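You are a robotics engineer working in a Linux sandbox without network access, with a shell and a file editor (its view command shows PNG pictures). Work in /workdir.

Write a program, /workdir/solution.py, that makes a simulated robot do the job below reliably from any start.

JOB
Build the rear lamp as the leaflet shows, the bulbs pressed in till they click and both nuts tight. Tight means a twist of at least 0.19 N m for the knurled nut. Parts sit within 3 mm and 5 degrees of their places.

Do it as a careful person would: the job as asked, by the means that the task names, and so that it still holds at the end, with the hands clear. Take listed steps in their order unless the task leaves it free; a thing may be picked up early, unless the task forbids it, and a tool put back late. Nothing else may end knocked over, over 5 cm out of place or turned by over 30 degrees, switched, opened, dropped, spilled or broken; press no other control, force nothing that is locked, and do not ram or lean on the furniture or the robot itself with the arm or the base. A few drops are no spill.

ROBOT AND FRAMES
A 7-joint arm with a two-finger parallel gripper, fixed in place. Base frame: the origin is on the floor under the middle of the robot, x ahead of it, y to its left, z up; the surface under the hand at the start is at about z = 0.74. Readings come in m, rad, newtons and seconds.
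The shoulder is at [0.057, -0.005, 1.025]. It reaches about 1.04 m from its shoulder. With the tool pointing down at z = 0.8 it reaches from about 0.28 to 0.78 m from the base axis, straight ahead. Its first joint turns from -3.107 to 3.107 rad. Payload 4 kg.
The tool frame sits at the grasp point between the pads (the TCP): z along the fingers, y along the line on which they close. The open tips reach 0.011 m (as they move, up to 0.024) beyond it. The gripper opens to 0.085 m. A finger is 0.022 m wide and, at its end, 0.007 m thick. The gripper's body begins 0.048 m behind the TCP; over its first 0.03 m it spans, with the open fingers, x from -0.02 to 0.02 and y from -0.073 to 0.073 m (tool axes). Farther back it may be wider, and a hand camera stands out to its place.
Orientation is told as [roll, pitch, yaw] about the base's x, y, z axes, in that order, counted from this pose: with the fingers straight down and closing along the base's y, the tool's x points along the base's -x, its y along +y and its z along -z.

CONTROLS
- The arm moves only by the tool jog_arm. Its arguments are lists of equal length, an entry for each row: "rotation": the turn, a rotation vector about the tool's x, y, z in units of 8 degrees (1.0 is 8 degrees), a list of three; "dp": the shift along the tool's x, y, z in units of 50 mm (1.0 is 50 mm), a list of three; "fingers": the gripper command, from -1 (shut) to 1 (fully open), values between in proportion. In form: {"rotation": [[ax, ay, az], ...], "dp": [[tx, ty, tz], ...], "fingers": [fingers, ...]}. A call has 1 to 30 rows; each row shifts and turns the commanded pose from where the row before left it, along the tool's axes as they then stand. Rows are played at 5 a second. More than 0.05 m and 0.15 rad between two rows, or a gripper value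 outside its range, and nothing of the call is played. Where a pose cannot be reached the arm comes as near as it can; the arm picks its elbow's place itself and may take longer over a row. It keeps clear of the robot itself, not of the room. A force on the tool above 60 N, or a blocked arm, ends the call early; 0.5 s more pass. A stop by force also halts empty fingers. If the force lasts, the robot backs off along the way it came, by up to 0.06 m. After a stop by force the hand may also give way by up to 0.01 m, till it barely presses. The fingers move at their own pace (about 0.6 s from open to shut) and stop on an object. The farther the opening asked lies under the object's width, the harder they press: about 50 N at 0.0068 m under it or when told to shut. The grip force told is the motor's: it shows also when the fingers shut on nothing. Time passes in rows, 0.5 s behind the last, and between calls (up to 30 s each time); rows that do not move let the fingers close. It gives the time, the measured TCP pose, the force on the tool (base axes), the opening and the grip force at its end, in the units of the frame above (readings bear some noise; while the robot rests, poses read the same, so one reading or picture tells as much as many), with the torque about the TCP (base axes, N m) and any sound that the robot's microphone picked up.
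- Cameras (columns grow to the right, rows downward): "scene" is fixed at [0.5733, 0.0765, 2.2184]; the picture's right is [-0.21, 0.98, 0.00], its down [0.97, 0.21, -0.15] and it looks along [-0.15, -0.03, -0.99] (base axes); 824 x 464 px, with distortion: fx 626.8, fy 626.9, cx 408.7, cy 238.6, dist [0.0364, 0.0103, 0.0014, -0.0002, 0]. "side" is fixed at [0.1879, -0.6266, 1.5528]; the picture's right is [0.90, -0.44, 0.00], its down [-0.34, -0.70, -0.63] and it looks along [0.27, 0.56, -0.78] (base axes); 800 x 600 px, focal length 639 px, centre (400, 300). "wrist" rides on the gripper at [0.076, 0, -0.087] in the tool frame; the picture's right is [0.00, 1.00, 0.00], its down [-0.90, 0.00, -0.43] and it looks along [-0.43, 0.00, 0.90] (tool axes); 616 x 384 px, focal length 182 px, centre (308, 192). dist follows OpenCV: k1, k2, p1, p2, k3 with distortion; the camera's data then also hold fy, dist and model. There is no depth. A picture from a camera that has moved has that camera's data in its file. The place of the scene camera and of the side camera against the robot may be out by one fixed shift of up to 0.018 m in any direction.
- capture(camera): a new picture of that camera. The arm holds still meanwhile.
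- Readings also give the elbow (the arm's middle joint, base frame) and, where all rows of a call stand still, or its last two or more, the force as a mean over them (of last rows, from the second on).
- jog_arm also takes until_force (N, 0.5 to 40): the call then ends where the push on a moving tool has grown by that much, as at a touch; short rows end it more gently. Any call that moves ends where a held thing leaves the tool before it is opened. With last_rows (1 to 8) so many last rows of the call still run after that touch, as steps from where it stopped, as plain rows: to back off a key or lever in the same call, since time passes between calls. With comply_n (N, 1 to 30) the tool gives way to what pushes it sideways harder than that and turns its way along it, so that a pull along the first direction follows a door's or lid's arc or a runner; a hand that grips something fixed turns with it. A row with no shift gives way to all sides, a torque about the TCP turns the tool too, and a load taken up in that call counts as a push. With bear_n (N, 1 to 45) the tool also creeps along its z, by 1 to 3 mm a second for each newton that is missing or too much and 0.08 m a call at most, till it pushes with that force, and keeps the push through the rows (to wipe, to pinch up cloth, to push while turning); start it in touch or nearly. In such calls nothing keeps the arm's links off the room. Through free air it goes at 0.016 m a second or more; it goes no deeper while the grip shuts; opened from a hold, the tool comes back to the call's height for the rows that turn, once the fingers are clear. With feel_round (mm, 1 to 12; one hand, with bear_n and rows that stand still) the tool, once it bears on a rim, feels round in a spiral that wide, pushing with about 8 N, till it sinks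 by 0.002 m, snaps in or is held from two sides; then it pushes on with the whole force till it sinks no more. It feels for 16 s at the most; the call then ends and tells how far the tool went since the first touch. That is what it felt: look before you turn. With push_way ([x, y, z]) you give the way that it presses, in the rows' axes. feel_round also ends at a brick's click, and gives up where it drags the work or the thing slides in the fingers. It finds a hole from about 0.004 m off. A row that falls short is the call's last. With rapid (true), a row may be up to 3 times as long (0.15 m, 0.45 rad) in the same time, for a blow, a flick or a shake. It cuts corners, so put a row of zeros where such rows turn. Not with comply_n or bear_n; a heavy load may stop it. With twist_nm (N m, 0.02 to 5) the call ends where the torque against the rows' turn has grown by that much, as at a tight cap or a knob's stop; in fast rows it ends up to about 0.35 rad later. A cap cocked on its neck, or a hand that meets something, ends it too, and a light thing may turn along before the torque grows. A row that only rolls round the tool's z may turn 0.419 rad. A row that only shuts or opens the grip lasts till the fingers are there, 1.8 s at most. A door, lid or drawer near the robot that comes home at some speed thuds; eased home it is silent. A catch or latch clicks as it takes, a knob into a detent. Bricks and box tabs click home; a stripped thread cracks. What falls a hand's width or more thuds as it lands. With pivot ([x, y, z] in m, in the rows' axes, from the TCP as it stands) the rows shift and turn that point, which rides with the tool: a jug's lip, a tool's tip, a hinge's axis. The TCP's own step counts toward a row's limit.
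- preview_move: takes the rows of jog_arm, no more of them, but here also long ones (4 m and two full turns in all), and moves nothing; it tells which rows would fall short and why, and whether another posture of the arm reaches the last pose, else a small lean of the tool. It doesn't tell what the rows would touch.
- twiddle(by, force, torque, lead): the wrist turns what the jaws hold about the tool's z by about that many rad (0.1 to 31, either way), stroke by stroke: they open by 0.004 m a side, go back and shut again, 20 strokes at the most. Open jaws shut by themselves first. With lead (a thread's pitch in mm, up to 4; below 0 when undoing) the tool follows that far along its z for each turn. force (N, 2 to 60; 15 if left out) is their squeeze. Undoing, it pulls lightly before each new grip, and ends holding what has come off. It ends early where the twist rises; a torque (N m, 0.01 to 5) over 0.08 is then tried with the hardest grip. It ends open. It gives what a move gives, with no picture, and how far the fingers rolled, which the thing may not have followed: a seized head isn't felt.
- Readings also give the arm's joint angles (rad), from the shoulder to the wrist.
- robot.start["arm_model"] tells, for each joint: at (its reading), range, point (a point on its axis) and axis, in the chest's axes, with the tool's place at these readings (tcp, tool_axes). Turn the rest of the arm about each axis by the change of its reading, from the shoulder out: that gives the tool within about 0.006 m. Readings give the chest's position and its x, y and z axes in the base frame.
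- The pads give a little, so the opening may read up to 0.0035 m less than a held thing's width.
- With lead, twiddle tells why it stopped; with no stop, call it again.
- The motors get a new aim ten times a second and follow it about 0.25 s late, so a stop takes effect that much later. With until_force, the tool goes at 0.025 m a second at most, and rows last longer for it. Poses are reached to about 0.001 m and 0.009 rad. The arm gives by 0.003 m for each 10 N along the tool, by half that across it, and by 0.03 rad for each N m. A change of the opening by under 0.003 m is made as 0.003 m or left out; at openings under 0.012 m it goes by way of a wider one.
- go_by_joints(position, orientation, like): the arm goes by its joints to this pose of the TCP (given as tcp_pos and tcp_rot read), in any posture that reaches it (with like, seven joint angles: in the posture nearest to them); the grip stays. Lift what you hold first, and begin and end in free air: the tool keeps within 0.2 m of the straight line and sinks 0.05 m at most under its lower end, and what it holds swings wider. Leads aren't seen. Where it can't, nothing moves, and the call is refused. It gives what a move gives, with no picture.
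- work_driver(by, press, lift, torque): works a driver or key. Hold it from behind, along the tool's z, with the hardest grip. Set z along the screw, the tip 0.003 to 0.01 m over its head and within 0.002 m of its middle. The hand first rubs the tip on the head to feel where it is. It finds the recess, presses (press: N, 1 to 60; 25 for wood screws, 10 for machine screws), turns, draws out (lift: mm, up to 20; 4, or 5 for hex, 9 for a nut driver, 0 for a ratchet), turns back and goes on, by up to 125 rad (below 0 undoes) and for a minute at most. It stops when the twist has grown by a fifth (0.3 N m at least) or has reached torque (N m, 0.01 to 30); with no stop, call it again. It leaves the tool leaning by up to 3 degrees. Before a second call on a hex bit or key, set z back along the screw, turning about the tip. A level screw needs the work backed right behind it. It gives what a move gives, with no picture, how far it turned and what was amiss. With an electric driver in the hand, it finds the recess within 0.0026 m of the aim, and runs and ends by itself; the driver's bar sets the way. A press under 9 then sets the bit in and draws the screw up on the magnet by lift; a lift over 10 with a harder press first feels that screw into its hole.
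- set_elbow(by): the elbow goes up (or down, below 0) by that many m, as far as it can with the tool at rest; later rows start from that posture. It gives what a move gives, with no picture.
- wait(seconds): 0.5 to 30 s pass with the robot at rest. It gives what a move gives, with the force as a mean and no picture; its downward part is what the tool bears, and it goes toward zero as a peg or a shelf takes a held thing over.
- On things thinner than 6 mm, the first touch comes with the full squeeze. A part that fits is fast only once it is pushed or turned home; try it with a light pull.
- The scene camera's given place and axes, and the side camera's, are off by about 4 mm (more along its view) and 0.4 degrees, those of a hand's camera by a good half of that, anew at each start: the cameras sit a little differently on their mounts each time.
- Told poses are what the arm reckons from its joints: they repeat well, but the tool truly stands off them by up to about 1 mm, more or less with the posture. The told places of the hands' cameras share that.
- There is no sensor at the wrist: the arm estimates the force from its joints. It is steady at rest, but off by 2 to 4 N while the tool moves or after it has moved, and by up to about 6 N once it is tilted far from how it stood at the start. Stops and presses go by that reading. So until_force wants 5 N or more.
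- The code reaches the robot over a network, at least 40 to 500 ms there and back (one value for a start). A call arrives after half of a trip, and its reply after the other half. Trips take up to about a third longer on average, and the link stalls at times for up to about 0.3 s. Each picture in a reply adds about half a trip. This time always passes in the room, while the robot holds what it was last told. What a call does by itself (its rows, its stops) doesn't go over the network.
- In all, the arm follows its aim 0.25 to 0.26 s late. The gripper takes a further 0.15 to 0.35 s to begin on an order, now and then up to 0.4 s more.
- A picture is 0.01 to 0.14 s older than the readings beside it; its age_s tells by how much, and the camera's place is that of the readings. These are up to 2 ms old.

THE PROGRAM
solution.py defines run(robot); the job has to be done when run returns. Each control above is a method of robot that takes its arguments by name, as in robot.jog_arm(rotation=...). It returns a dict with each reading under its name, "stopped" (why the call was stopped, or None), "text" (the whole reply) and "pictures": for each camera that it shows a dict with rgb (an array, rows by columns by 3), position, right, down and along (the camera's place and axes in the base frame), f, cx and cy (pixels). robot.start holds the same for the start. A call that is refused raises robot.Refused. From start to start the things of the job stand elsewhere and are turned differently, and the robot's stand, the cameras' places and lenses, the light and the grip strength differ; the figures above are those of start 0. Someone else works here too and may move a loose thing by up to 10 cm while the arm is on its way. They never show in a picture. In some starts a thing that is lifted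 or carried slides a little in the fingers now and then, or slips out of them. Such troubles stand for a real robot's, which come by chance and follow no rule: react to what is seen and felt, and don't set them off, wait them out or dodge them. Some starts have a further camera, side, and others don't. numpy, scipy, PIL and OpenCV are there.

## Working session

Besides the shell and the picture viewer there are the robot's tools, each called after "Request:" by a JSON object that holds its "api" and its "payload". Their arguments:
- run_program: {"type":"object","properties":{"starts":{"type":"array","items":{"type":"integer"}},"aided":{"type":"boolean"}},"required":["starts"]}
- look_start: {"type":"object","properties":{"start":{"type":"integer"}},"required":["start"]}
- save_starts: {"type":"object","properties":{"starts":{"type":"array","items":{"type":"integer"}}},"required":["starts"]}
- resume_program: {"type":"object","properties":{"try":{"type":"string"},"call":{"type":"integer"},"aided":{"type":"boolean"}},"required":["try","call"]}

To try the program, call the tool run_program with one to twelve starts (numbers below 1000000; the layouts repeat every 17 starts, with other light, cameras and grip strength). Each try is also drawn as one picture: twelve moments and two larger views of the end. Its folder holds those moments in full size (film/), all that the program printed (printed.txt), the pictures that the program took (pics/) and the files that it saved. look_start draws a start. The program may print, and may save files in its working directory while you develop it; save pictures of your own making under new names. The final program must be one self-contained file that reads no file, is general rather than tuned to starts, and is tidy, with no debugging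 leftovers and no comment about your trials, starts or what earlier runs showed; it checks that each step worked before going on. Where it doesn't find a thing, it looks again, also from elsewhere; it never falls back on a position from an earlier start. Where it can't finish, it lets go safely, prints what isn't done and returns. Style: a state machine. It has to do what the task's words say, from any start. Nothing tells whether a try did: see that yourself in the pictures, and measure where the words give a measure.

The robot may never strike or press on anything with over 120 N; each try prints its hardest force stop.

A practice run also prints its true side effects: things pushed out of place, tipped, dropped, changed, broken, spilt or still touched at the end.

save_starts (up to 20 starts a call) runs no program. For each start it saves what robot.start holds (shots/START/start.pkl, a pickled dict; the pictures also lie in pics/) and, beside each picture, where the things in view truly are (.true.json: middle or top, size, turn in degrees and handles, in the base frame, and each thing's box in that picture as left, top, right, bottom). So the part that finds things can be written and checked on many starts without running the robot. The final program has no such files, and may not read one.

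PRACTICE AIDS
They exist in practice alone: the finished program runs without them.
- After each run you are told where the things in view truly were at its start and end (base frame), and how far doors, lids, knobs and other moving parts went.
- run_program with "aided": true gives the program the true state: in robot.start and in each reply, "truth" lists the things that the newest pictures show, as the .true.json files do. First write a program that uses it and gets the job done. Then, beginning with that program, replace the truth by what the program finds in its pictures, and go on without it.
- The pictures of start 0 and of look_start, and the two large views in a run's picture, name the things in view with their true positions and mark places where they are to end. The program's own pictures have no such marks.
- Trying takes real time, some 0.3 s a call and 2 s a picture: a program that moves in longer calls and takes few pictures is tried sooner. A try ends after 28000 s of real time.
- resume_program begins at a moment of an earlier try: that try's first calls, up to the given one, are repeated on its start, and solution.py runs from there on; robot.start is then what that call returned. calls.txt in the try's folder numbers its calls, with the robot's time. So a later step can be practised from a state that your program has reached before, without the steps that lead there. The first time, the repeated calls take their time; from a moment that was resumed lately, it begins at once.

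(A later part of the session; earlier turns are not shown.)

```bash
cd /workdir; cat src/60_job.py
```

```text
# ---------------------------------------------------------------- the hand with its camera

HIGH = 1.12
LOOKOUTS = (-0.35, 1.4)


class Hand:
    """Moves the arm round the bench, carries a part and takes the pictures."""

    def __init__(self, robot):
        self.robot, self.arm, self.bench, self.mount = robot, Arm(robot), Bench(), Mount()
        self.fixed = {name: np.zeros(3) for name in robot.start["pictures"] if name != "wrist"}
        self.part, self.held = None, None

    @property
    def carries(self):
        return self.arm.load_width is not None

    def points(self):
        own = [finger_points(self.arm.width, self.arm.width), hand_points(self.arm.width)]
        return np.vstack(own + ([self.held(self.part.body)] if self.carries else []))

    def azimuth(self, point):
        return bearing(point - self.arm.kin.shoulder)

    def go(self, goal):
        """Travels to a pose over everything that stands on the bench."""
        arm = self.arm
        least = min(0.1, arm.kin.margin(arm.joints) - 0.02)
        routes = self.bench.routes(arm.aim, goal, self.points(), arm.kin.shoulder)
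        route = next((r for r in routes if arm.kin.follow(r, arm.joints) > least), None)
        if route and not arm.play(route) and "force" in arm.stopped:
            raise Trouble("the hand met something on its way")
        if arm.miss(goal) > 0.015:
            self.rise()
            arm.repose(self.lookout(self.azimuth(goal.p)))
            routes = self.bench.routes(arm.aim, goal, self.points(), arm.kin.shoulder)
            arm.play(max(routes, key=lambda r: min(0.1, arm.kin.follow(r, arm.joints))))
        if arm.miss(goal, 0.0) > 0.002:
            arm.aim = arm.pose
            arm.move(goal)
        if arm.miss(goal) > 0.008:
            raise Trouble("a pose could not be reached")

    def rise(self):
        """Goes up clear of the bench and draws in."""
        arm = self.arm
        arm.move(arm.aim.at_height(max(arm.aim.p[2], TABLE + 0.12)))
        outwards = flat(arm.aim.p - arm.kin.shoulder)
        arm.move(arm.aim.shifted(-unit(outwards) * max(0.0, norm(outwards) - 0.5)).at_height(HIGH))

    def lookout(self, azimuth):
        return Pose(flat(self.arm.kin.shoulder) + 0.4 * heading(azimuth) + UP * HIGH, tool_axes(azimuth + math.pi, -0.5))

    def look(self):
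        self.arm.rest()
        return View(self.robot.capture(camera="wrist")["pictures"]["wrist"], self.arm.width, self.mount)

    def look_round(self):
        """New pictures from the fixed cameras, by name, with the arm left out."""
        views = {}
        for name, shift in self.fixed.items():
            views[name] = View(self.robot.capture(camera=name)["pictures"][name]).masked(self.arm.hulls())
            views[name].camera = views[name].told.shifted(shift)
        return views

    def viewpoint(self, target, distance, yaw, pitch, slant):
        """The tool's pose that puts the camera at a distance from a target, looking down at that slant."""
        sight = tool_axes(yaw, slant)[:, 2]
        return Pose(target - distance * sight, tool_axes(yaw, pitch)) @ Pose(-CAMERA_AT)

    def look_at(self, target, distance=0.2):
        """Goes to look at a point from above, as straight down as it can."""
        outwards, options = self.azimuth(target) + math.pi, []
        for swivel in (0.0, 0.8, -0.8, 1.6, -1.6):
            for pitch, slant in ((-0.35, 0.0), (0.0, 0.1), (-0.6, -0.3), (-0.85, -0.5), (0.0, 0.4), (0.3, 0.4)):
                for farther in (0.0, 0.04):
                    pose = self.viewpoint(target, distance + farther, outwards + swivel, pitch, slant)
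                    if self.bench.headroom(pose(self.points()), TABLE + CLUTTER + 0.012, 0.015) > 0:
                        ease = self.arm.kin.ease(pose)
                        options.append((abs(slant) + 0.3 * abs(swivel) + 5 * farther - ease + 10 * (ease < 0), pose))
        if not options:
            raise Trouble("no place to look from")
        self.go(min(options, key=lambda option: option[0])[1])
        return self.look()

    def close(self, part, width, held):
        self.arm.grip(max(0.0, width - part.squeeze))
        if not self.arm.grips(width):
            raise Trouble(f"the fingers did not close on the {part.name}")
        self.part, self.held, self.arm.load_width = part, held, self.arm.width

    def look_at_load(self):
        """Takes a picture and finds the carried part in the hand anew; returns the view with the part left out."""
        view = self.look()
        held, fit = fit_held(view, self.part, self.held)
        if fit.share < 0.4:
            raise Trouble(f"the {self.part.name} sits askew in the hand")
        self.held = held
        return view.masked([(view.tool @ held)(self.part.body)])

    def let_go(self, gap=0.006):
        self.arm.grip(min(OPEN, self.arm.width + 2 * gap))
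        self.arm.move(self.arm.aim.raised(0.06), 0.02)


# ---------------------------------------------------------------- the state machine

ATTEMPTS = 8
THREAD = 0.001
RUN_DOWN = 35.0
TORQUES = (0.4, 0.3, 0.25)
NUDGES = ((0, 0), (0, 0), (1, 0), (-1, 0), (0, 1), (0, -1))


class Stuck(Exception):
    """The job cannot be finished."""


class Job:
    """Each state is a method that does one thing, checks it and returns the next state."""

    def __init__(self, robot):
        self.hand = Hand(robot)
        self.arm, self.bench, self.kin = self.hand.arm, self.hand.bench, self.hand.arm.kin
        self.done = []
        self.tight = False
        self.troubles = 0
        self.fittings = 0
        self.hint = None
        self.failed_grasps = []
        self.rail_places = []
        self.survey_views = []
        self.resume = self.survey
        self.pose, self.view, self.choice, self.resting_place = None, None, None, None

    @property
    def part(self):
        return STEPS[len(self.done)][0]

    @property
    def x(self):
        return STEPS[len(self.done)][1]

    def run(self, state):
        while state:
            try:
                state = state()
            except Trouble as trouble:
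                print(f"trouble: {trouble}")
                self.troubles += 1
                if "left the fingers" in str(trouble):
                    self.hint = self.arm.pose.p
                state = self.recover if self.troubles <= ATTEMPTS else self.give_up
            except Stuck as reason:
                print(f"stuck: {reason}")
                state = self.give_up

    # ------------------------------------------------------------ getting to know the bench

    def survey(self):
        """Finds the housing roughly, from two places of the arm."""
        self.arm.grip(0.078)
        self.hand.rise()
        here = self.hand.azimuth(self.arm.pose.p)
        self.survey_views = []
        for azimuth in sorted(LOOKOUTS, key=lambda angle: abs(angle - here)):
            self.arm.repose(self.hand.lookout(azimuth + 0.15 * self.troubles))
            self.survey_views += [("wrist", self.hand.look()), *self.hand.look_round().items()]
        middle = flat(self.kin.shoulder) + UP * (TABLE + HOUSING_TOP)
        found = [spot for _, view in self.survey_views for spot in HOUSING_STENCIL.find(view, middle, 0.7)]
        if not found:
            raise Trouble("the housing is not in sight")
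        lamp = max(found, key=lambda spot: spot[0])[1]
        amber_left = np.cross(lamp.p - middle, lamp.R[:, 0])[2] > 0
        self.bench.lamp = upright(lamp.p, lamp.yaw + (0 if amber_left else math.pi))
        self.find_leaflet([view for _, view in self.survey_views])
        return self.calibrate

    def find_leaflet(self, views):
        behind = self.bench.lamp.at_height(TABLE) @ upright((0, -0.25, 0), -math.pi / 2)
        yaws = behind.yaw + np.radians(np.arange(-40, 41, 4))
        found = [spot for view in views for spot in LEAFLET_STENCIL.find(view, behind.p, 0.25, yaws)]
        if not found:
            raise Trouble("the leaflet is not in sight")
        self.bench.leaflet = max(found, key=lambda spot: spot[0])[1]

    def calibrate(self):
        """Measures the housing from close by, and with it how the cameras truly sit."""
        hand, lamp = self.hand, self.bench.lamp
        hand.mount = Mount()
        spots = HOUSING_STENCIL.find(hand.look_at(lamp.p, 0.22), lamp.p, 0.06, lamp.yaw + np.radians(np.arange(-10, 11, 2)))
        if not spots:
            raise Trouble("the housing is not where it seemed to be")
        lamp, views = spots[0][1], []
        for swivel, pitch, slant in ((0.0, 0.3, 0.6), (0.0, 0.0, 0.1), (math.pi / 2, 0.0, 0.1)):
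            hand.go(hand.viewpoint(lamp.p, 0.17, lamp.yaw + math.pi / 2 + swivel, pitch, slant))
            views.append(hand.look())
        hand.mount.true, lamp, fit = calibrate(views, hand.mount, lamp)
        if fit.share < 0.6:
            raise Trouble("the housing could not be measured")
        self.bench.lamp = lamp
        for name in hand.fixed:
            spots = [spot for camera, view in self.survey_views if camera == name for spot in HOUSING_STENCIL.find(view, lamp.p, 0.04)]
            if spots:
                hand.fixed[name] += flat(lamp.p - max(spots, key=lambda spot: spot[0])[1].p)
        for camera, view in self.survey_views:
            if camera != "wrist":
                view.camera = view.told.shifted(hand.fixed[camera])
        self.find_leaflet([view for _, view in self.survey_views])
        return self.next_step

    def next_step(self):
        self.troubles, self.hint, self.failed_grasps = 0, None, []
        self.resume = self.find if len(self.done) < len(STEPS) else self.tighten
        return self.resume

    # ------------------------------------------------------------ finding and taking a part

    def spots(self, views, leniency):
        middle = self.bench.lamp.at_height(TABLE + self.part.plan_height).p
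        found = [spot for view in views
                 for spot in self.part.stencil.find(view.masked(self.bench.hulls()), middle, 0.7, leniency=leniency)]
        return [spot.p for _, spot in sorted(found, key=lambda spot: -spot[0]) if norm(flat(spot.p - self.kin.shoulder)) < 1.05]

    def leads(self):
        """Places where the part may be, likeliest first; each source is asked only when those before are used up."""
        hand, lamp = self.hand, self.bench.lamp
        if self.hint is not None:
            yield self.hint
        yield from self.spots(hand.look_round().values(), 1.5)[:2]
        for swivel in (1.0, -1.0):
            hand.go(hand.lookout(hand.azimuth(lamp.p) + swivel))
            yield from self.spots([hand.look(), *hand.look_round().values()], 1.0)[:3]
        for y, along in ((0.13, (0.0, -0.2, -0.4, -0.6)), (-0.12, (-0.6, -0.4, -0.2, 0.0, 0.2, 0.4)), (0.13, (0.4, 0.2))):
            yield from (lamp((x, y, 0)) for x in along)

    def find(self):
        """Goes from lead to lead till the hand camera shows the part."""
        self.arm.grip(0.078)
        visited = []
        for lead in self.leads():
            for _ in range(3):
                if any(norm(flat(lead - place)) < 0.03 for place in visited):
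                    break
                visited.append(lead)
                self.view = self.hand.look_at(flat(lead) + UP * (TABLE + 0.01))
                self.pose = locate(self.view.masked(self.bench.hulls()), self.part, lead)
                if self.pose is None:
                    break
                if norm(flat(self.pose.p - lead)) < 0.05:
                    self.hint = self.pose.p
                    return self.plan
                lead = self.pose.p
        raise Stuck(f"the {self.part.name} cannot be found")

    def fittings_for(self, held):
        """The ways to set the part on the lamp from this hold, as (ease, turn), best first."""
        found = []
        for yaw in self.part.seat_yaws(held):
            tool = self.bench.lamp @ upright((self.x, 0, self.part.entry), yaw) @ held.inv()
            if self.bench.headroom(tool(hand_points(0.04)), TABLE + CLUTTER, -0.01) > 0:
                found.append((self.kin.ease(tool) + 0.02 * self.kin.margin(self.kin.posture(tool)), yaw))
        return sorted((entry for entry in found if entry[0] > 0.1), reverse=True)

    def rated_grasps(self, pose, views, direct_only=False):
        """The grasps that the arm can make here, as (cost, number, direct), cheapest first."""
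        rated = []
        for number, grasp in enumerate(self.part.grasps(pose)):
            if direct_only and not (grasp.direct and grasp.cost < 0.5):
                continue
            cost = grasp.cost + self.bench.risk(grasp.tool, grasp.opening, grasp.width, views)
            cost += 2 * sum(norm(tool.p - grasp.tool.p) + 0.05 * norm(tool.R - grasp.tool.R) < 0.015 for tool in self.failed_grasps)
            ease = min(self.kin.ease(grasp.tool.raised(by)) for by in (0.0, 0.06)) if cost < math.inf else -1
            if ease > 0:
                direct = grasp.direct and bool(self.fittings_for(grasp.tool.inv() @ pose))
                rated.append((cost + 1 - ease + (0 if direct else 3), number, direct))
        return sorted(rated)

    def resting_places(self, pose, views):
        """Poses in which the part could be laid down on bare bench near the lamp, nearest first."""
        lamp, part = self.bench.lamp, self.part
        if isinstance(part, Plate):
            for place in self.rail_places:
                yield Pose(flat(place.p) + UP * (TABLE + RAIL_TOP), turn(UP * wrap(2 * (place.yaw - pose.yaw)) / 2) @ pose.R)
        spots = lamp.at_height(TABLE)(box_corners(np.arange(-0.66, 0.5, 0.03), np.arange(-0.24, 0.19, 0.03), (0,)))
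        shape = (part.body - part.body.mean(0)) @ pose.R.T * (1, 1, 0)
        around = np.vstack([(shape + 0.035 * heading(angle)) * scale for angle in FULL_TURN for scale in (0.5, 1.0)])
        spots = [spot for spot in spots if 0.3 < norm(flat(spot - self.kin.shoulder)) < 0.75]
        for spot in sorted(spots, key=lambda spot: norm(spot - pose.p)):
            for yaw in sorted(wrap(FULL_TURN), key=abs):
                bare = np.max([view.tint_at("bench", upright(spot, yaw)(around)) for view in views], axis=0)
                if bare.min() > 0.5:
                    yield upright(flat(spot), yaw) @ pose.shifted(-flat(pose(part.body.mean(0))))

    def plan(self):
        """Chooses the grasp; where none leads to the lamp, also a place to lay the part down for a better one."""
        views = None
        for cost, self.choice, direct in self.rated_grasps(self.pose, [self.view])[:6]:
            self.resting_place = None
            if direct:
                return self.take
            views = views or [view.masked(self.bench.hulls()) for view in (self.view, *self.hand.look_round().values())]
            grasp = self.part.grasps(self.pose)[self.choice]
            for place in self.resting_places(self.pose, views):
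                tool = place @ self.pose.inv() @ grasp.tool
                if self.kin.ease(tool) > 0.3 and self.bench.risk(tool, grasp.opening, grasp.width, views) < 1.0:
                    level = self.part.lying(place)
                    if any(cost < 1.0 for cost, _, _ in self.rated_grasps(level, views, True)[:1]):
                        self.resting_place = place
                        return self.take
        raise Trouble(f"no way to take the {self.part.name}")

    def confirm(self, view):
        """Checks that the part is still where it was seen, and refines its pose."""
        pose, fit = fit_pose([view], self.part.edges, self.pose, self.part.play, (4, 3, 1.5, 1.5))
        if not looks_right(view, self.part, pose, fit):
            raise Trouble(f"the {self.part.name} is no longer where it was")
        self.pose = pose
        return self.part.grasps(pose)[self.choice]

    def take(self):
        """Lowers the open fingers round the part, closes them and lifts it."""
        hand, arm = self.hand, self.arm
        grasp = self.part.grasps(self.pose)[self.choice]
        above = grasp.tool.raised(TABLE + CLUTTER + 0.012 - grasp.tool(finger_points(grasp.opening, grasp.opening))[:, 2].min())
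        arm.opening = grasp.opening
        hand.go(above)
        grasp = self.confirm(hand.look())
        arm.move(grasp.tool.at_height(above.p[2]))
        arm.feel(grasp.tool.p[2], 0.005, 7.0)
        if arm.pose.p[2] > grasp.tool.p[2] + 0.002:
            self.failed_grasps.append(grasp.tool)
            raise Trouble(f"something is in the way beside the {self.part.name}")
        grasp = self.confirm(hand.look())
        arm.settle(grasp.tool)
        hand.close(self.part, grasp.width, arm.pose.inv() @ self.pose)
        arm.move(arm.aim.raised(0.03), 0.01)
        if isinstance(self.part, Plate) and self.pose.tilt < 0.03 and self.pose.p[2] > TABLE + RAIL_TOP / 2 and not self.resting_place:
            self.rail_places.append(self.pose)
        self.fittings = 0
        return self.lay_down if self.resting_place else self.bring

    def lay_down(self):
        """Sets the carried part on its resting place and lets go once it bears on it."""
        tool = self.resting_place @ self.hand.held.inv()
        self.hand.go(tool.raised(0.03))
        self.arm.feel(tool.p[2] - 0.025, 0.004)
        if not self.arm.stopped:
            raise Trouble("nothing bears the part there")
        self.hint = self.resting_place.p
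        self.hand.let_go(0.008)
        return self.find

    # ------------------------------------------------------------ fitting a part

    def lamp_in(self, view):
        """The lamp as this picture shows it, which takes out what the arm's posture adds to the error."""
        lamp = self.bench.lamp
        tall = [lamp(part.body + (x, 0, part.seat)) for part, x in self.done if not isinstance(part, Plate)]
        seen, fit = fit_pose([view.masked(tall)], lamp_edges(self.done), lamp, [0.001, 0.001, 0.0003, STIFF, STIFF, 0.003], (3, 1.5, 1.5))
        return seen if fit.share > 0.5 and fit.count > 30 else lamp

    def bring(self):
        """Carries the part to the lamp and lines it up just above its place."""
        hand, arm, part = self.hand, self.arm, self.part
        ways = self.fittings_for(hand.held)
        if not ways or self.fittings >= len(NUDGES):
            raise Trouble(f"the {part.name} does not go on from this hold")
        place = upright((self.x, 0, 0), ways[0][1])
        hover = place.raised(LAMP_TOP + 0.014)
        hand.go(self.bench.lamp @ hover.shifted(vec(0, part.aside, 0)) @ hand.held.inv())
        lamp = self.lamp_in(hand.look_at_load())
        arm.move(lamp @ hover @ hand.held.inv())
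        entry = lamp @ place.raised(part.entry).shifted(0.0008 * vec(*NUDGES[self.fittings], 0))
        arm.move(entry @ hand.held.inv(), 0.005, until_force=7.0)
        hand.look_at_load()
        arm.settle(entry @ hand.held.inv(), part.lever)
        self.fittings += 1
        return self.insert

    def insert(self):
        """Lowers the part by feel; if it does not go deep enough, draws it out for another go."""
        hand, arm, part = self.hand, self.arm, self.part
        start = arm.aim
        offset = start.p[2] - (arm.pose @ hand.held).p[2] + self.bench.lamp.p[2]
        arm.heard = ""
        if arm.feel(offset + max(part.aim, part.entry - 0.01), 0.001) and part.aim < part.entry - 0.01:
            arm.feel(offset + part.aim, 0.003 if part.entry - part.aim > 0.02 else 0.001)
        if arm.pose.p[2] - offset > part.enough:
            arm.move(start, 0.005)
            return self.bring
        if part is NUT:
            arm.load_width = None
            return self.run_down
        hand.let_go()
        if part is BULB:
            self.resume = self.press
        return self.press if part is BULB else self.check

    def press(self):
        """Pushes the bulb home with the closed finger tips, a little harder each time, till it clicks."""
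        hand, arm = self.hand, self.arm
        top = self.bench.lamp((self.x, 0, BULB_TOP + tip_reach(0.0)))
        arm.opening = 0.0
        hand.go(Pose(top + UP * 0.022, tool_axes(hand.azimuth(top) + math.pi)))
        arm.feel(top[2] - 0.003, 0.002)
        clicked = arm.press(50.0)
        arm.move(arm.aim.raised(0.04), 0.02)
        if not clicked:
            raise Trouble("the bulb did not click")
        arm.grip(0.05)
        return self.check

    def screw(self, angle, torque):
        """Turns the nut between the fingers by up to that angle; True if it stopped at the torque."""
        while angle > 0.5:
            self.arm.call("twiddle", by=min(angle, 31.0), force=15, torque=torque, lead=1000 * THREAD)
            self.arm.opening = self.arm.width
            if self.arm.stopped:
                return True
            angle -= max(self.arm.reply["fingers rolled"], 1.0)
        return False

    def run_down(self):
        """Runs the nut down to just above the bezel; drawn up alone, it would tip the bezel."""
        self.screw(RUN_DOWN, TORQUES[-1])
        self.hand.let_go(0.004)
        return self.check

    def seen_on_lamp(self, view, part, x):
        """The part's pose relative to its place on the lamp; None if the picture does not show it there."""
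        place = self.lamp_in(view) @ Pose((x, 0, part.seat))
        pose, fit = fit_pose([view], part.edges, place, [0.001, 0.001, 0.003, 0.02, 0.02, 0.01], (4, 3, 1.5, 1.5))
        return place.inv() @ pose if looks_right(view, part, pose, fit) else None

    def check(self):
        """Looks whether the part sits in its place."""
        off = self.seen_on_lamp(self.hand.look(), self.part, self.x)
        print(f"{self.part.name}: {'not seen' if off is None else (off.p * 1000).round(1)}")
        self.done.append(STEPS[len(self.done)])
        return self.next_step

    def tighten(self):
        """Draws the nuts up in turn till neither goes any farther."""
        hand, arm = self.hand, self.arm
        firm, torques = 0, list(TORQUES)
        for x in 4 * STUDS[::-1]:
            nut = self.bench.lamp((x, 0, NUT.seat + 0.006 + tip_reach(2 * NUT_R)))
            arm.opening = 0.044
            hand.go(Pose(nut + UP * 0.035, tool_axes(hand.azimuth(nut) + math.pi)))
            arm.feel(nut[2], 0.005, 7.0)
            arm.settle(Pose(nut, arm.aim.R))
            while not self.screw(14.0, torques[0]):
                torques.pop(0)
                if not torques:
                    raise Stuck("a nut does not get tight")
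            firm = firm + 1 if arm.reply["fingers rolled"] < 0.2 else 1
            hand.let_go(0.004)
            if firm == 3:
                self.tight = True
                return self.finish
        raise Stuck("the nuts do not stay tight")

    # ------------------------------------------------------------ troubles and the end

    def recover(self):
        """Frees the hand, so that the step can begin again."""
        hand, arm = self.hand, self.arm
        if hand.carries:
            self.put_aside()
        else:
            arm.grip(max(arm.opening, arm.width))
            arm.move(arm.aim.raised(0.05), 0.02)
        return self.resume

    def put_aside(self):
        self.resting_place = self.pose
        self.lay_down()

    def give_up(self):
        try:
            if self.hand.carries:
                self.put_aside()
        except Trouble as trouble:
            print(f"trouble: {trouble}")
        return self.finish

    def finish(self):
        """Takes the hand away and tells what is left to do."""
        try:
            self.hand.rise()
        except Trouble as trouble:
            print(f"trouble: {trouble}")
        left = [f"fit the {part.name}" for part, _ in STEPS[len(self.done):]] + ([] if self.tight else ["tighten the nuts"])
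        print("not done: " + ", ".join(left) if left else "the lamp is built")


def run(robot):
    job = Job(robot)
    job.run(job.survey)
```

```bash
cd /workdir; cat dev.py shots.py stats.py; ls runs | tail -20; ls runs/019_start8 runs/019_start8/film; du -sh runs; df -h . | tail -1
```

```text
import pickle, sys, glob, os, json
src=''.join(open(f).read() for f in sorted(glob.glob('/workdir/src/*.py')))
exec(compile(src,'/workdir/v/all.py','exec')); open('/workdir/v/all.py','w').write(src)
np.set_printoptions(precision=4,suppress=True,linewidth=200)
def draw(view,pts,sc=3,crop=None,im=None,col=(255,0,255)):
    if im is None: im=cv2.resize(view.rgb.clip(0,255).astype(np.uint8),None,fx=sc,fy=sc,interpolation=cv2.INTER_CUBIC)
    if pts is not None and len(pts):
        for (u,v),s in zip(view.project(pts),view.sees(pts)):
            if abs(u)<5000 and abs(v)<5000: cv2.circle(im,(int(round(((u+0.5)*sc-0.5)*16)),int(round(((v+0.5)*sc-0.5)*16))),14,col if s else (255,255,0),-1,cv2.LINE_AA,4)
    if crop is not None: im=im[int(crop[1]*sc):int(crop[3]*sc),int(crop[0]*sc):int(crop[2]*sc)]
    return im
def around(view,pt,half,hy=None):
    u,v=view.project(np.array(pt)); hy=hy or half
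    u=int(np.clip(u,half,view.size[0]-half)); v=int(np.clip(v,hy,view.size[1]-hy)); return (u-half,v-hy,u+half,v+hy)
def sheet(f,ims,cols,labels=None):
    h=max(i.shape[0] for i in ims); w=max(i.shape[1] for i in ims)
    rows=(len(ims)+cols-1)//cols; M=np.zeros((rows*h,cols*w,3),np.uint8)
    for k,i in enumerate(ims):
        M[k//cols*h:k//cols*h+i.shape[0],k%cols*w:k%cols*w+i.shape[1]]=i if i.ndim==3 else i[...,None]
        if labels: cv2.putText(M,str(labels[k]),(k%cols*w+3,k//cols*h+14),0,0.5,(255,255,0),1)
    cv2.imwrite(f,M[:,:,::-1])
def rounded(hl,hw,rc,z,step=0.006):
    P=[];T=[]
    for s in (1,-1):
        for x in np.linspace(-1,1,41)*(hl-rc): P.append((x,s*hw,z)); T.append((-s,0,0))
        for y in np.linspace(-1,1,7)*(hw-rc): P.append((s*hl,y,z)); T.append((0,s,0))
        for t in (1,-1):
            for a in np.linspace(0.25,1.32,3): P.append((s*(hl-rc+rc*math.cos(a)),t*(hw-rc+rc*math.sin(a)),z)); T.append((-t*math.sin(a),s*math.cos(a),0))
    T=np.array(T,float); return np.array(P),T,np.cross(T,UP)
def fit_general(views,geo,p0,sig,reaches=(6,3,1.5,1.5),least=10):
    """geo(p,i)->(points,tangents,use,camera)"""
    names=list(sig); s=np.array([sig[k] for k in names]); u=np.zeros(len(s))
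    P=lambda u:{**p0,**{k:p0.get(k,0)+u[j]*s[j] for j,k in enumerate(names)}}
    for reach in reaches:
        M=[]
        for i,v in enumerate(views):
            pts,tan,use,cam=geo(P(u),i); v.camera=cam
            px,n,st,seen=v.find_edges(pts,tan,reach); g=use&seen&(st>least); M.append((g,px[g],n[g]))
        def res(u,split=False):
            p=P(u); out=[]
            for i,v in enumerate(views):
                pts,_,_,cam=geo(p,i); g,px,n=M[i]; out.append(np.einsum('ij,ij->i',v.project(pts[g],cam)-px,n)+p.get('bias',0))
            return out if split else np.concatenate(out)
        sc=max(0.3,reach/4)
        for _ in range(3):
            r=res(u); J=np.stack([(res(u+1e-3*e)-r)*1e3 for e in np.eye(len(u))],1)
            for _ in range(4):
                w=1/(1+(r/sc)**2)/(3*sc)**2; H=J.T@(J*w[:,None])+np.eye(len(u)); st=-np.linalg.solve(H,J.T@(w*r)+u); u=u+st; r=r+J@st
    return P(u),res(u,True),dict(zip(names,np.sqrt(np.diag(np.linalg.inv(H)))*s))
import sys
from dev import *
def shots(run,start="*"):
    out=[]
    for s in pickle.load(open(glob.glob(f'/workdir/runs/{int(run):03d}_start{start}/shots.pkl')[0],'rb')):
        m=Mount()
        if isinstance(s,tuple):
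            m.true=Pose(s[3],s[4]); v=View(s[1],s[2],m); v.tag=s[0]
        else:
            m.true=Pose(*s['mount']); p=dict(s['pic']); p['rgb']=cv2.imdecode(p['rgb'],1); s['pic']=p
            v=View(p,s['width'],m) if s['cam']=='wrist' else View(p); v.tag=s['tag']; v.s=s
            for k in('lamp','leaflet','held','pose'): setattr(v,k,s[k] and Pose(*s[k]))
            v.step=s['step']; v.truth=s['truth']; v.part=STEPS[min(v.step,10)][0]
        out.append(v)
    return out
def model(v,part,P): return P(part.edges(P.inv()(v.camera.p)).points)
class FakeRobot:
    class Refused(Exception): pass
def fake_job(start,v):
    R=FakeRobot(); R.start=pickle.load(open(f'/workdir/shots/{start}/start.pkl','rb')); j=Job(R)
    j.bench.lamp=v.lamp; j.bench.leaflet=v.leaflet; j.done=STEPS[:v.step]; j.view=v; return j
if __name__=='__main__':
    V=shots(*sys.argv[1].split("."))
    if len(sys.argv)>2:
        idx=eval(sys.argv[2]); crop=eval(sys.argv[3]); sc=float(sys.argv[4]); cols=int(sys.argv[5])
        sheet('v/a.png',[draw(V[i],None,sc,crop) for i in idx],cols,[f'{i} {V[i].tag}' for i in idx])
    else: print([(i,v.tag) for i,v in enumerate(V)])
import sys,glob,re,collections
for d in sorted(glob.glob(f'runs/{int(sys.argv[1]):03d}_*'),key=lambda d:int(d.split('start')[1])):
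    L=[(m.group(1),int(m.group(2)),int(m.group(3)),int(m.group(4))) for m in re.finditer(r'^\[(\w+)\] step (\d+) call (\d+) shot \d+ t=(\d+)',open(d+'/log.txt').read(),re.M)]
    J=[int(l.split()[0]) for l in open(d+'/calls.txt') if 'go_by' in l]
    where=[next((f'{s}{k}' for s,k,c,t in L[::-1] if c<j),'') for j in J][2:]
    ins=collections.Counter(k for s,k,c,t in L if s=='insert'); lay=collections.Counter(k for s,k,c,t in L if s=='lay_down')
    print(d[9:],'inserts',''.join(str(min(ins[k],9)) for k in range(11)),'lay',''.join(str(min(lay[k],9)) for k in range(11)),'joints',' '.join(where))
013_start0
015_start0
016_start4
016_start5
016_start6
016_start8
017_start4
018_start4
019_start1
019_start10
019_start11
019_start12
019_start13
019_start2
019_start3
019_start5
019_start6
019_start7
019_start8
019_start9
runs/019_start8:
calls.txt
film
film.png
log.txt
pics
printed.txt
shots.pkl
snaps.pkl
solution.py

runs/019_start8/film:
00_0s.png
01_54s.png
02_96s.png
03_151s.png
04_207s.png
05_277s.png
06_381s.png
07_515s.png
08_632s.png
09_710s.png
10_770s.png
11_830s.png
1.7G	runs
/dev/vda        252G  3.4G   78G   5% /
```

View /workdir/runs/019_start8/film.png

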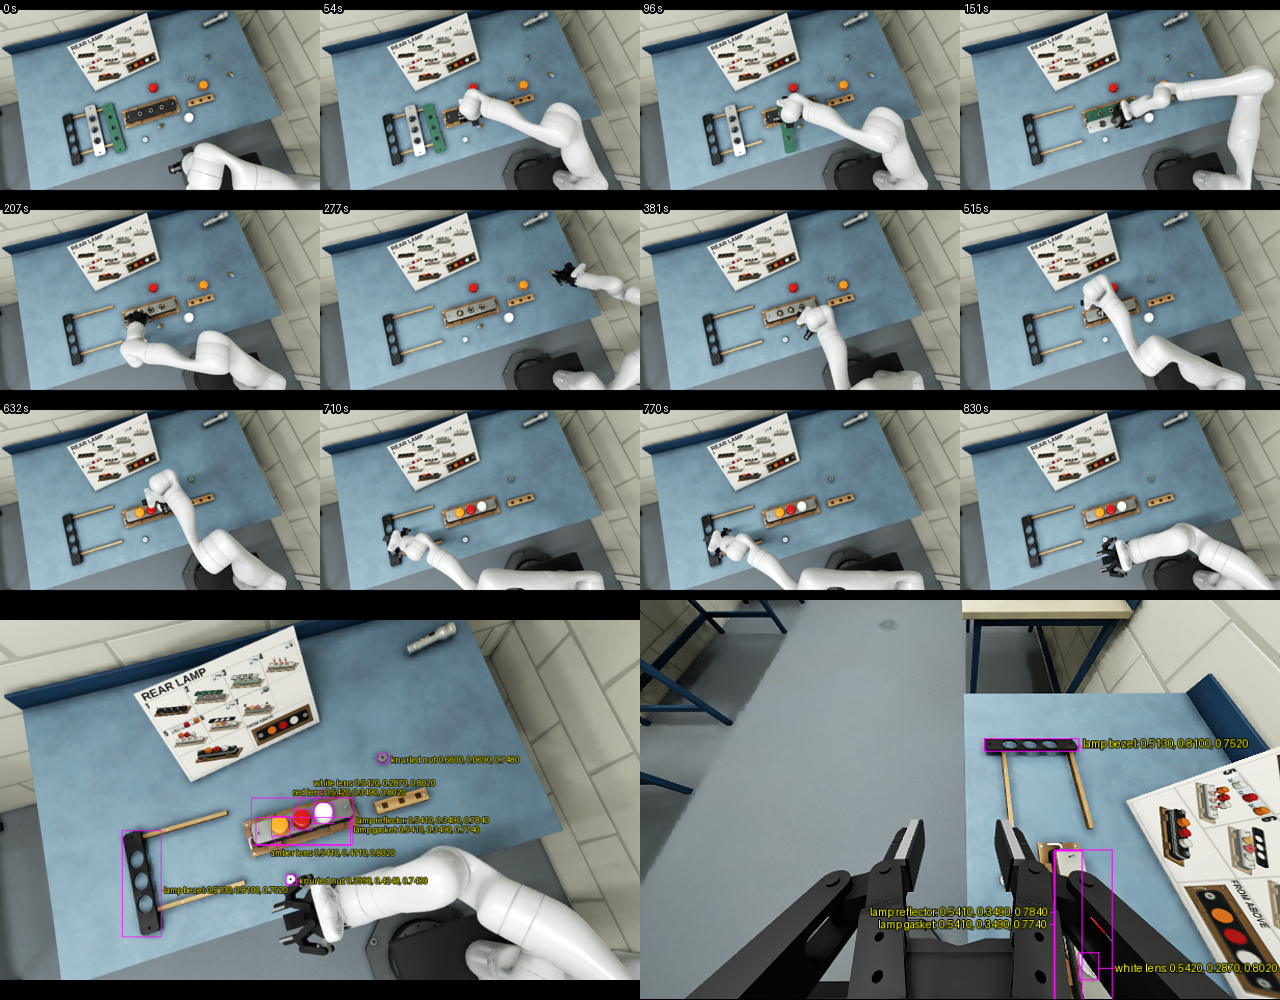

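```bash
cd /workdir; cat runs/019_start8/printed.txt | cut -c1-600 | head -40; tail -60 runs/019_start8/log.txt | cut -c1-260; python3 stats.py 19
```

```text
-1.1 -0.4  0.5]@1/94; bulb: [-0.1  0.6  1.8]@2/140; bulb: [-0.4  0.2  1.7]@3/204; bulb: [-0.3  0.5  1.8]@4/274; amber lens: [-0.1 -0.2  2.3]@5/310; red lens: [-0.  -0.4  0.6]@6/345; white lens: [ 0.8 -0.6  2. ]@7/376; !the bezel is no longer where it was@8/391; !something is in the way beside the bezel@8/404; !something is in the way beside the bezel@8/418; !something is in the way beside the bezel@8/431; !the bezel is no longer where it was@8/446; !something is in the way beside the bezel@8/459; !the bezel is no longer where it was@8/474; !the bezel is no longer where it was@8/489; !the bezel
    grasp 76 cost 1.30 risk 1.61 ease 0.89 pitch 1.00 w 0.018 rest [0.7811 0.1383 0.7514] cpu 1.2
[take] step 8 call 412 shot 95 t=687 p=[0.482 0.743 0.828] q=[ 1.2  1.2  0.6  0.8 -0.8  0.7  0.4]
      fit [ 0.5 -1.3 -0.6 -4.7  2.6  1.4] share 0.91 n 80
>> trouble: something is in the way beside the bezel
[recover] step 8 call 418 shot 96 t=700 p=[0.489 0.793 0.769] q=[ 0.8  1.4 -0.1  0.7 -1.2  0.5  1.7]
[find] step 8 call 420 shot 96 t=702 p=[0.487 0.791 0.815] q=[ 0.9  1.3 -0.1  0.8 -1.2  0.6  1.6]
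    found bezel [0.518  0.8061 0.7545] tilt 0.35 [([0.517, 0.807, 0.753], 20)]
[plan] step 8 call 424 shot 97 t=708 p=[0.482 0.743 0.828] q=[ 1.2  1.2  0.6  0.8 -0.8  0.7  0.4]
    grasp 81 cost 1.30 risk 1.27 ease 0.00 pitch 1.00 w 0.018 rest [0.7806 0.1384 0.7517] cpu 1.2
[take] step 8 call 426 shot 99 t=708 p=[0.482 0.743 0.828] q=[ 1.2  1.2  0.6  0.8 -0.8  0.7  0.4]
      fit [ 0.3 -0.8 -0.6 -4.2 -1.6 -2. ] share 0.95 n 84
>> trouble: something is in the way beside the bezel
[recover] step 8 call 431 shot 100 t=720 p=[0.55  0.792 0.77 ] q=[ 0.8  1.6  0.1  0.3 -1.1  0.7  1.4]
[find] step 8 call 433 shot 100 t=722 p=[0.549 0.792 0.814] q=[ 0.8  1.5  0.1  0.4 -1.1  0.8  1.3]
    found bezel [0.5177 0.8074 0.7541] tilt 0.35 [([0.517, 0.808, 0.753], 20)]
[plan] step 8 call 437 shot 101 t=729 p=[0.482 0.742 0.828] q=[ 1.2  1.2  0.6  0.8 -0.8  0.7  0.4]
    grasp 75 cost 1.15 risk 2.05 ease 0.50 pitch 0.85 w 0.018 rest [0.7811 0.1383 0.7513] cpu 1.2
[take] step 8 call 439 shot 103 t=729 p=[0.482 0.742 0.828] q=[ 1.2  1.2  0.6  0.8 -0.8  0.7  0.4]
      fit [ 0.7 -0.5 -0.4  0.4  0.1 -0.7] share 0.97 n 103
      fit [-0.4 -0.4 -0.2 -1.5  1.5 -4.1] share 0.25 n 31
>> trouble: the bezel is no longer where it was
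[recover] step 8 call 446 shot 105 t=741 p=[0.487 0.795 0.768] q=[ 1.   1.4  0.2  0.6 -1.1  0.7  1.3]
[find] step 8 call 448 shot 105 t=744 p=[0.488 0.794 0.816] q=[ 1.   1.3  0.2  0.6 -1.   0.7  1.2]
    found bezel [0.5171 0.8057 0.7544] tilt 0.36 [([0.516, 0.806, 0.753], 21)]
[plan] step 8 call 452 shot 106 t=749 p=[0.482 0.743 0.827] q=[ 1.2  1.2  0.6  0.8 -0.8  0.7  0.4]
    grasp 81 cost 1.30 risk 1.45 ease 0.02 pitch 1.00 w 0.018 rest [0.7806 0.1384 0.7516] cpu 1.3
[take] step 8 call 454 shot 108 t=749 p=[0.482 0.743 0.827] q=[ 1.2  1.2  0.6  0.8 -0.8  0.7  0.4]
      fit [ 0.4 -0.5 -0.5 -2.4 -1.9 -3.7] share 0.97 n 84
      #459 jog_arm t=761 p=[0.5485, 0.7914, 0.77] F=[-0.3, -0.5, 0.7] T=[0.18, 0.05, 0.06] w=0.0467/0 stop='touch' heard=None 
>> trouble: something is in the way beside the bezel
[recover] step 8 call 459 shot 109 t=761 p=[0.548 0.791 0.77 ] q=[ 0.8  1.6  0.   0.3 -1.1  0.7  1.4]
[find] step 8 call 461 shot 109 t=764 p=[0.549 0.791 0.82 ] q=[ 0.8  1.5  0.1  0.4 -1.1  0.7  1.3]
    found bezel [0.5176 0.8095 0.7535] tilt 0.32 [([0.517, 0.81, 0.752], 19)]
[plan] step 8 call 465 shot 110 t=769 p=[0.481 0.741 0.828] q=[ 1.2  1.2  0.6  0.8 -0.8  0.7  0.4]
    grasp 75 cost 1.15 risk 1.90 ease 0.46 pitch 0.85 w 0.018 rest [0.7811 0.1384 0.7506] cpu 1.3
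[take] step 8 call 467 shot 112 t=769 p=[0.481 0.741 0.828] q=[ 1.2  1.2  0.6  0.8 -0.8  0.7  0.4]
      fit [ 0.2 -0.5 -0.3 -0.5  0.4  0.4] share 0.99 n 107
      fit [ 0.4 -0.6 -0.3 -1.2 -0.2 -3.5] share 0.24 n 29
>> trouble: the bezel is no longer where it was
[recover] step 8 call 474 shot 114 t=782 p=[0.487 0.796 0.768] q=[ 0.9  1.4  0.1  0.6 -1.   0.7  1.3]
[find] step 8 call 476 shot 114 t=784 p=[0.487 0.795 0.816] q=[ 1.   1.3  0.1  0.6 -1.   0.7  1.2]
    found bezel [0.5167 0.8079 0.7541] tilt 0.34 [([0.516, 0.808, 0.752], 19)]
[plan] step 8 call 480 shot 115 t=790 p=[0.482 0.744 0.828] q=[ 1.2  1.2  0.6  0.8 -0.8  0.7  0.4]
    grasp 75 cost 1.15 risk 2.19 ease 0.51 pitch 0.85 w 0.018 rest [0.7811 0.1383 0.7512] cpu 1.3
[take] step 8 call 482 shot 117 t=790 p=[0.482 0.744 0.828] q=[ 1.2  1.2  0.6  0.8 -0.8  0.7  0.4]
      fit [ 0.3 -0.6 -0.5 -3.   0.5  0.9] share 0.99 n 107
      fit [ 0.  -1.  -0.  -2.  -0.9 -1.3] share 0.22 n 27
>> trouble: the bezel is no longer where it was
[recover] step 8 call 489 shot 119 t=802 p=[0.486 0.794 0.768] q=[ 0.9  1.4  0.1  0.6 -1.   0.6  1.3]
[find] step 8 call 491 shot 119 t=805 p=[0.486 0.793 0.817] q=[ 1.   1.3  0.1  0.6 -1.   0.7  1.2]
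    found bezel [0.5149 0.8123 0.7531] tilt 0.30 [([0.514, 0.813, 0.752], 17)]
[plan] step 8 call 495 shot 120 t=811 p=[0.48  0.742 0.827] q=[ 1.2  1.2  0.6  0.8 -0.8  0.7  0.4]
    grasp 75 cost 1.15 risk 2.18 ease 0.44 pitch 0.85 w 0.018 rest [0.7811 0.1384 0.7502] cpu 1.4
[take] step 8 call 497 shot 122 t=811 p=[0.48  0.742 0.827] q=[ 1.2  1.2  0.6  0.8 -0.8  0.7  0.4]
      fit [ 0.3 -0.8 -0.3 -1.9 -0.  -0.2] share 1.00 n 108
      fit [ 0.3 -0.2 -0.  -0.3  0.1 -6.5] share 0.21 n 26
>> trouble: the bezel is no longer where it was
[give_up] step 8 call 504 shot 124 t=824 p=[0.484 0.798 0.769] q=[ 1.   1.4  0.1  0.6 -1.   0.6  1.3]
[finish] step 8 call 504 shot 124 t=824 p=[0.484 0.798 0.769] q=[ 1.   1.4  0.1  0.6 -1.   0.6  1.3]
>> not done: fit the bezel, fit the nut, fit the nut, tighten the nuts
start1 inserts 11131111111 lay 00021000000 joints bring3 find5
start2 inserts 23115211513 lay 00110000000 joints 
start3 inserts 11211111211 lay 00011000000 joints 
start5 inserts 11111111211 lay 00011000100 joints 
start6 inserts 10000000000 lay 00000000000 joints 
start7 inserts 11000000000 lay 00200000000 joints 
start8 inserts 11121111000 lay 00001000000 joints 
start9 inserts 71111112711 lay 10111000100 joints 
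start10 inserts 11110000000 lay 00110000000 joints 
start11 inserts 11111111111 lay 00220000000 joints 
start12 inserts 11721110000 lay 00231010000 joints 
start13 inserts 11100000000 lay 00100000000 joints 
```

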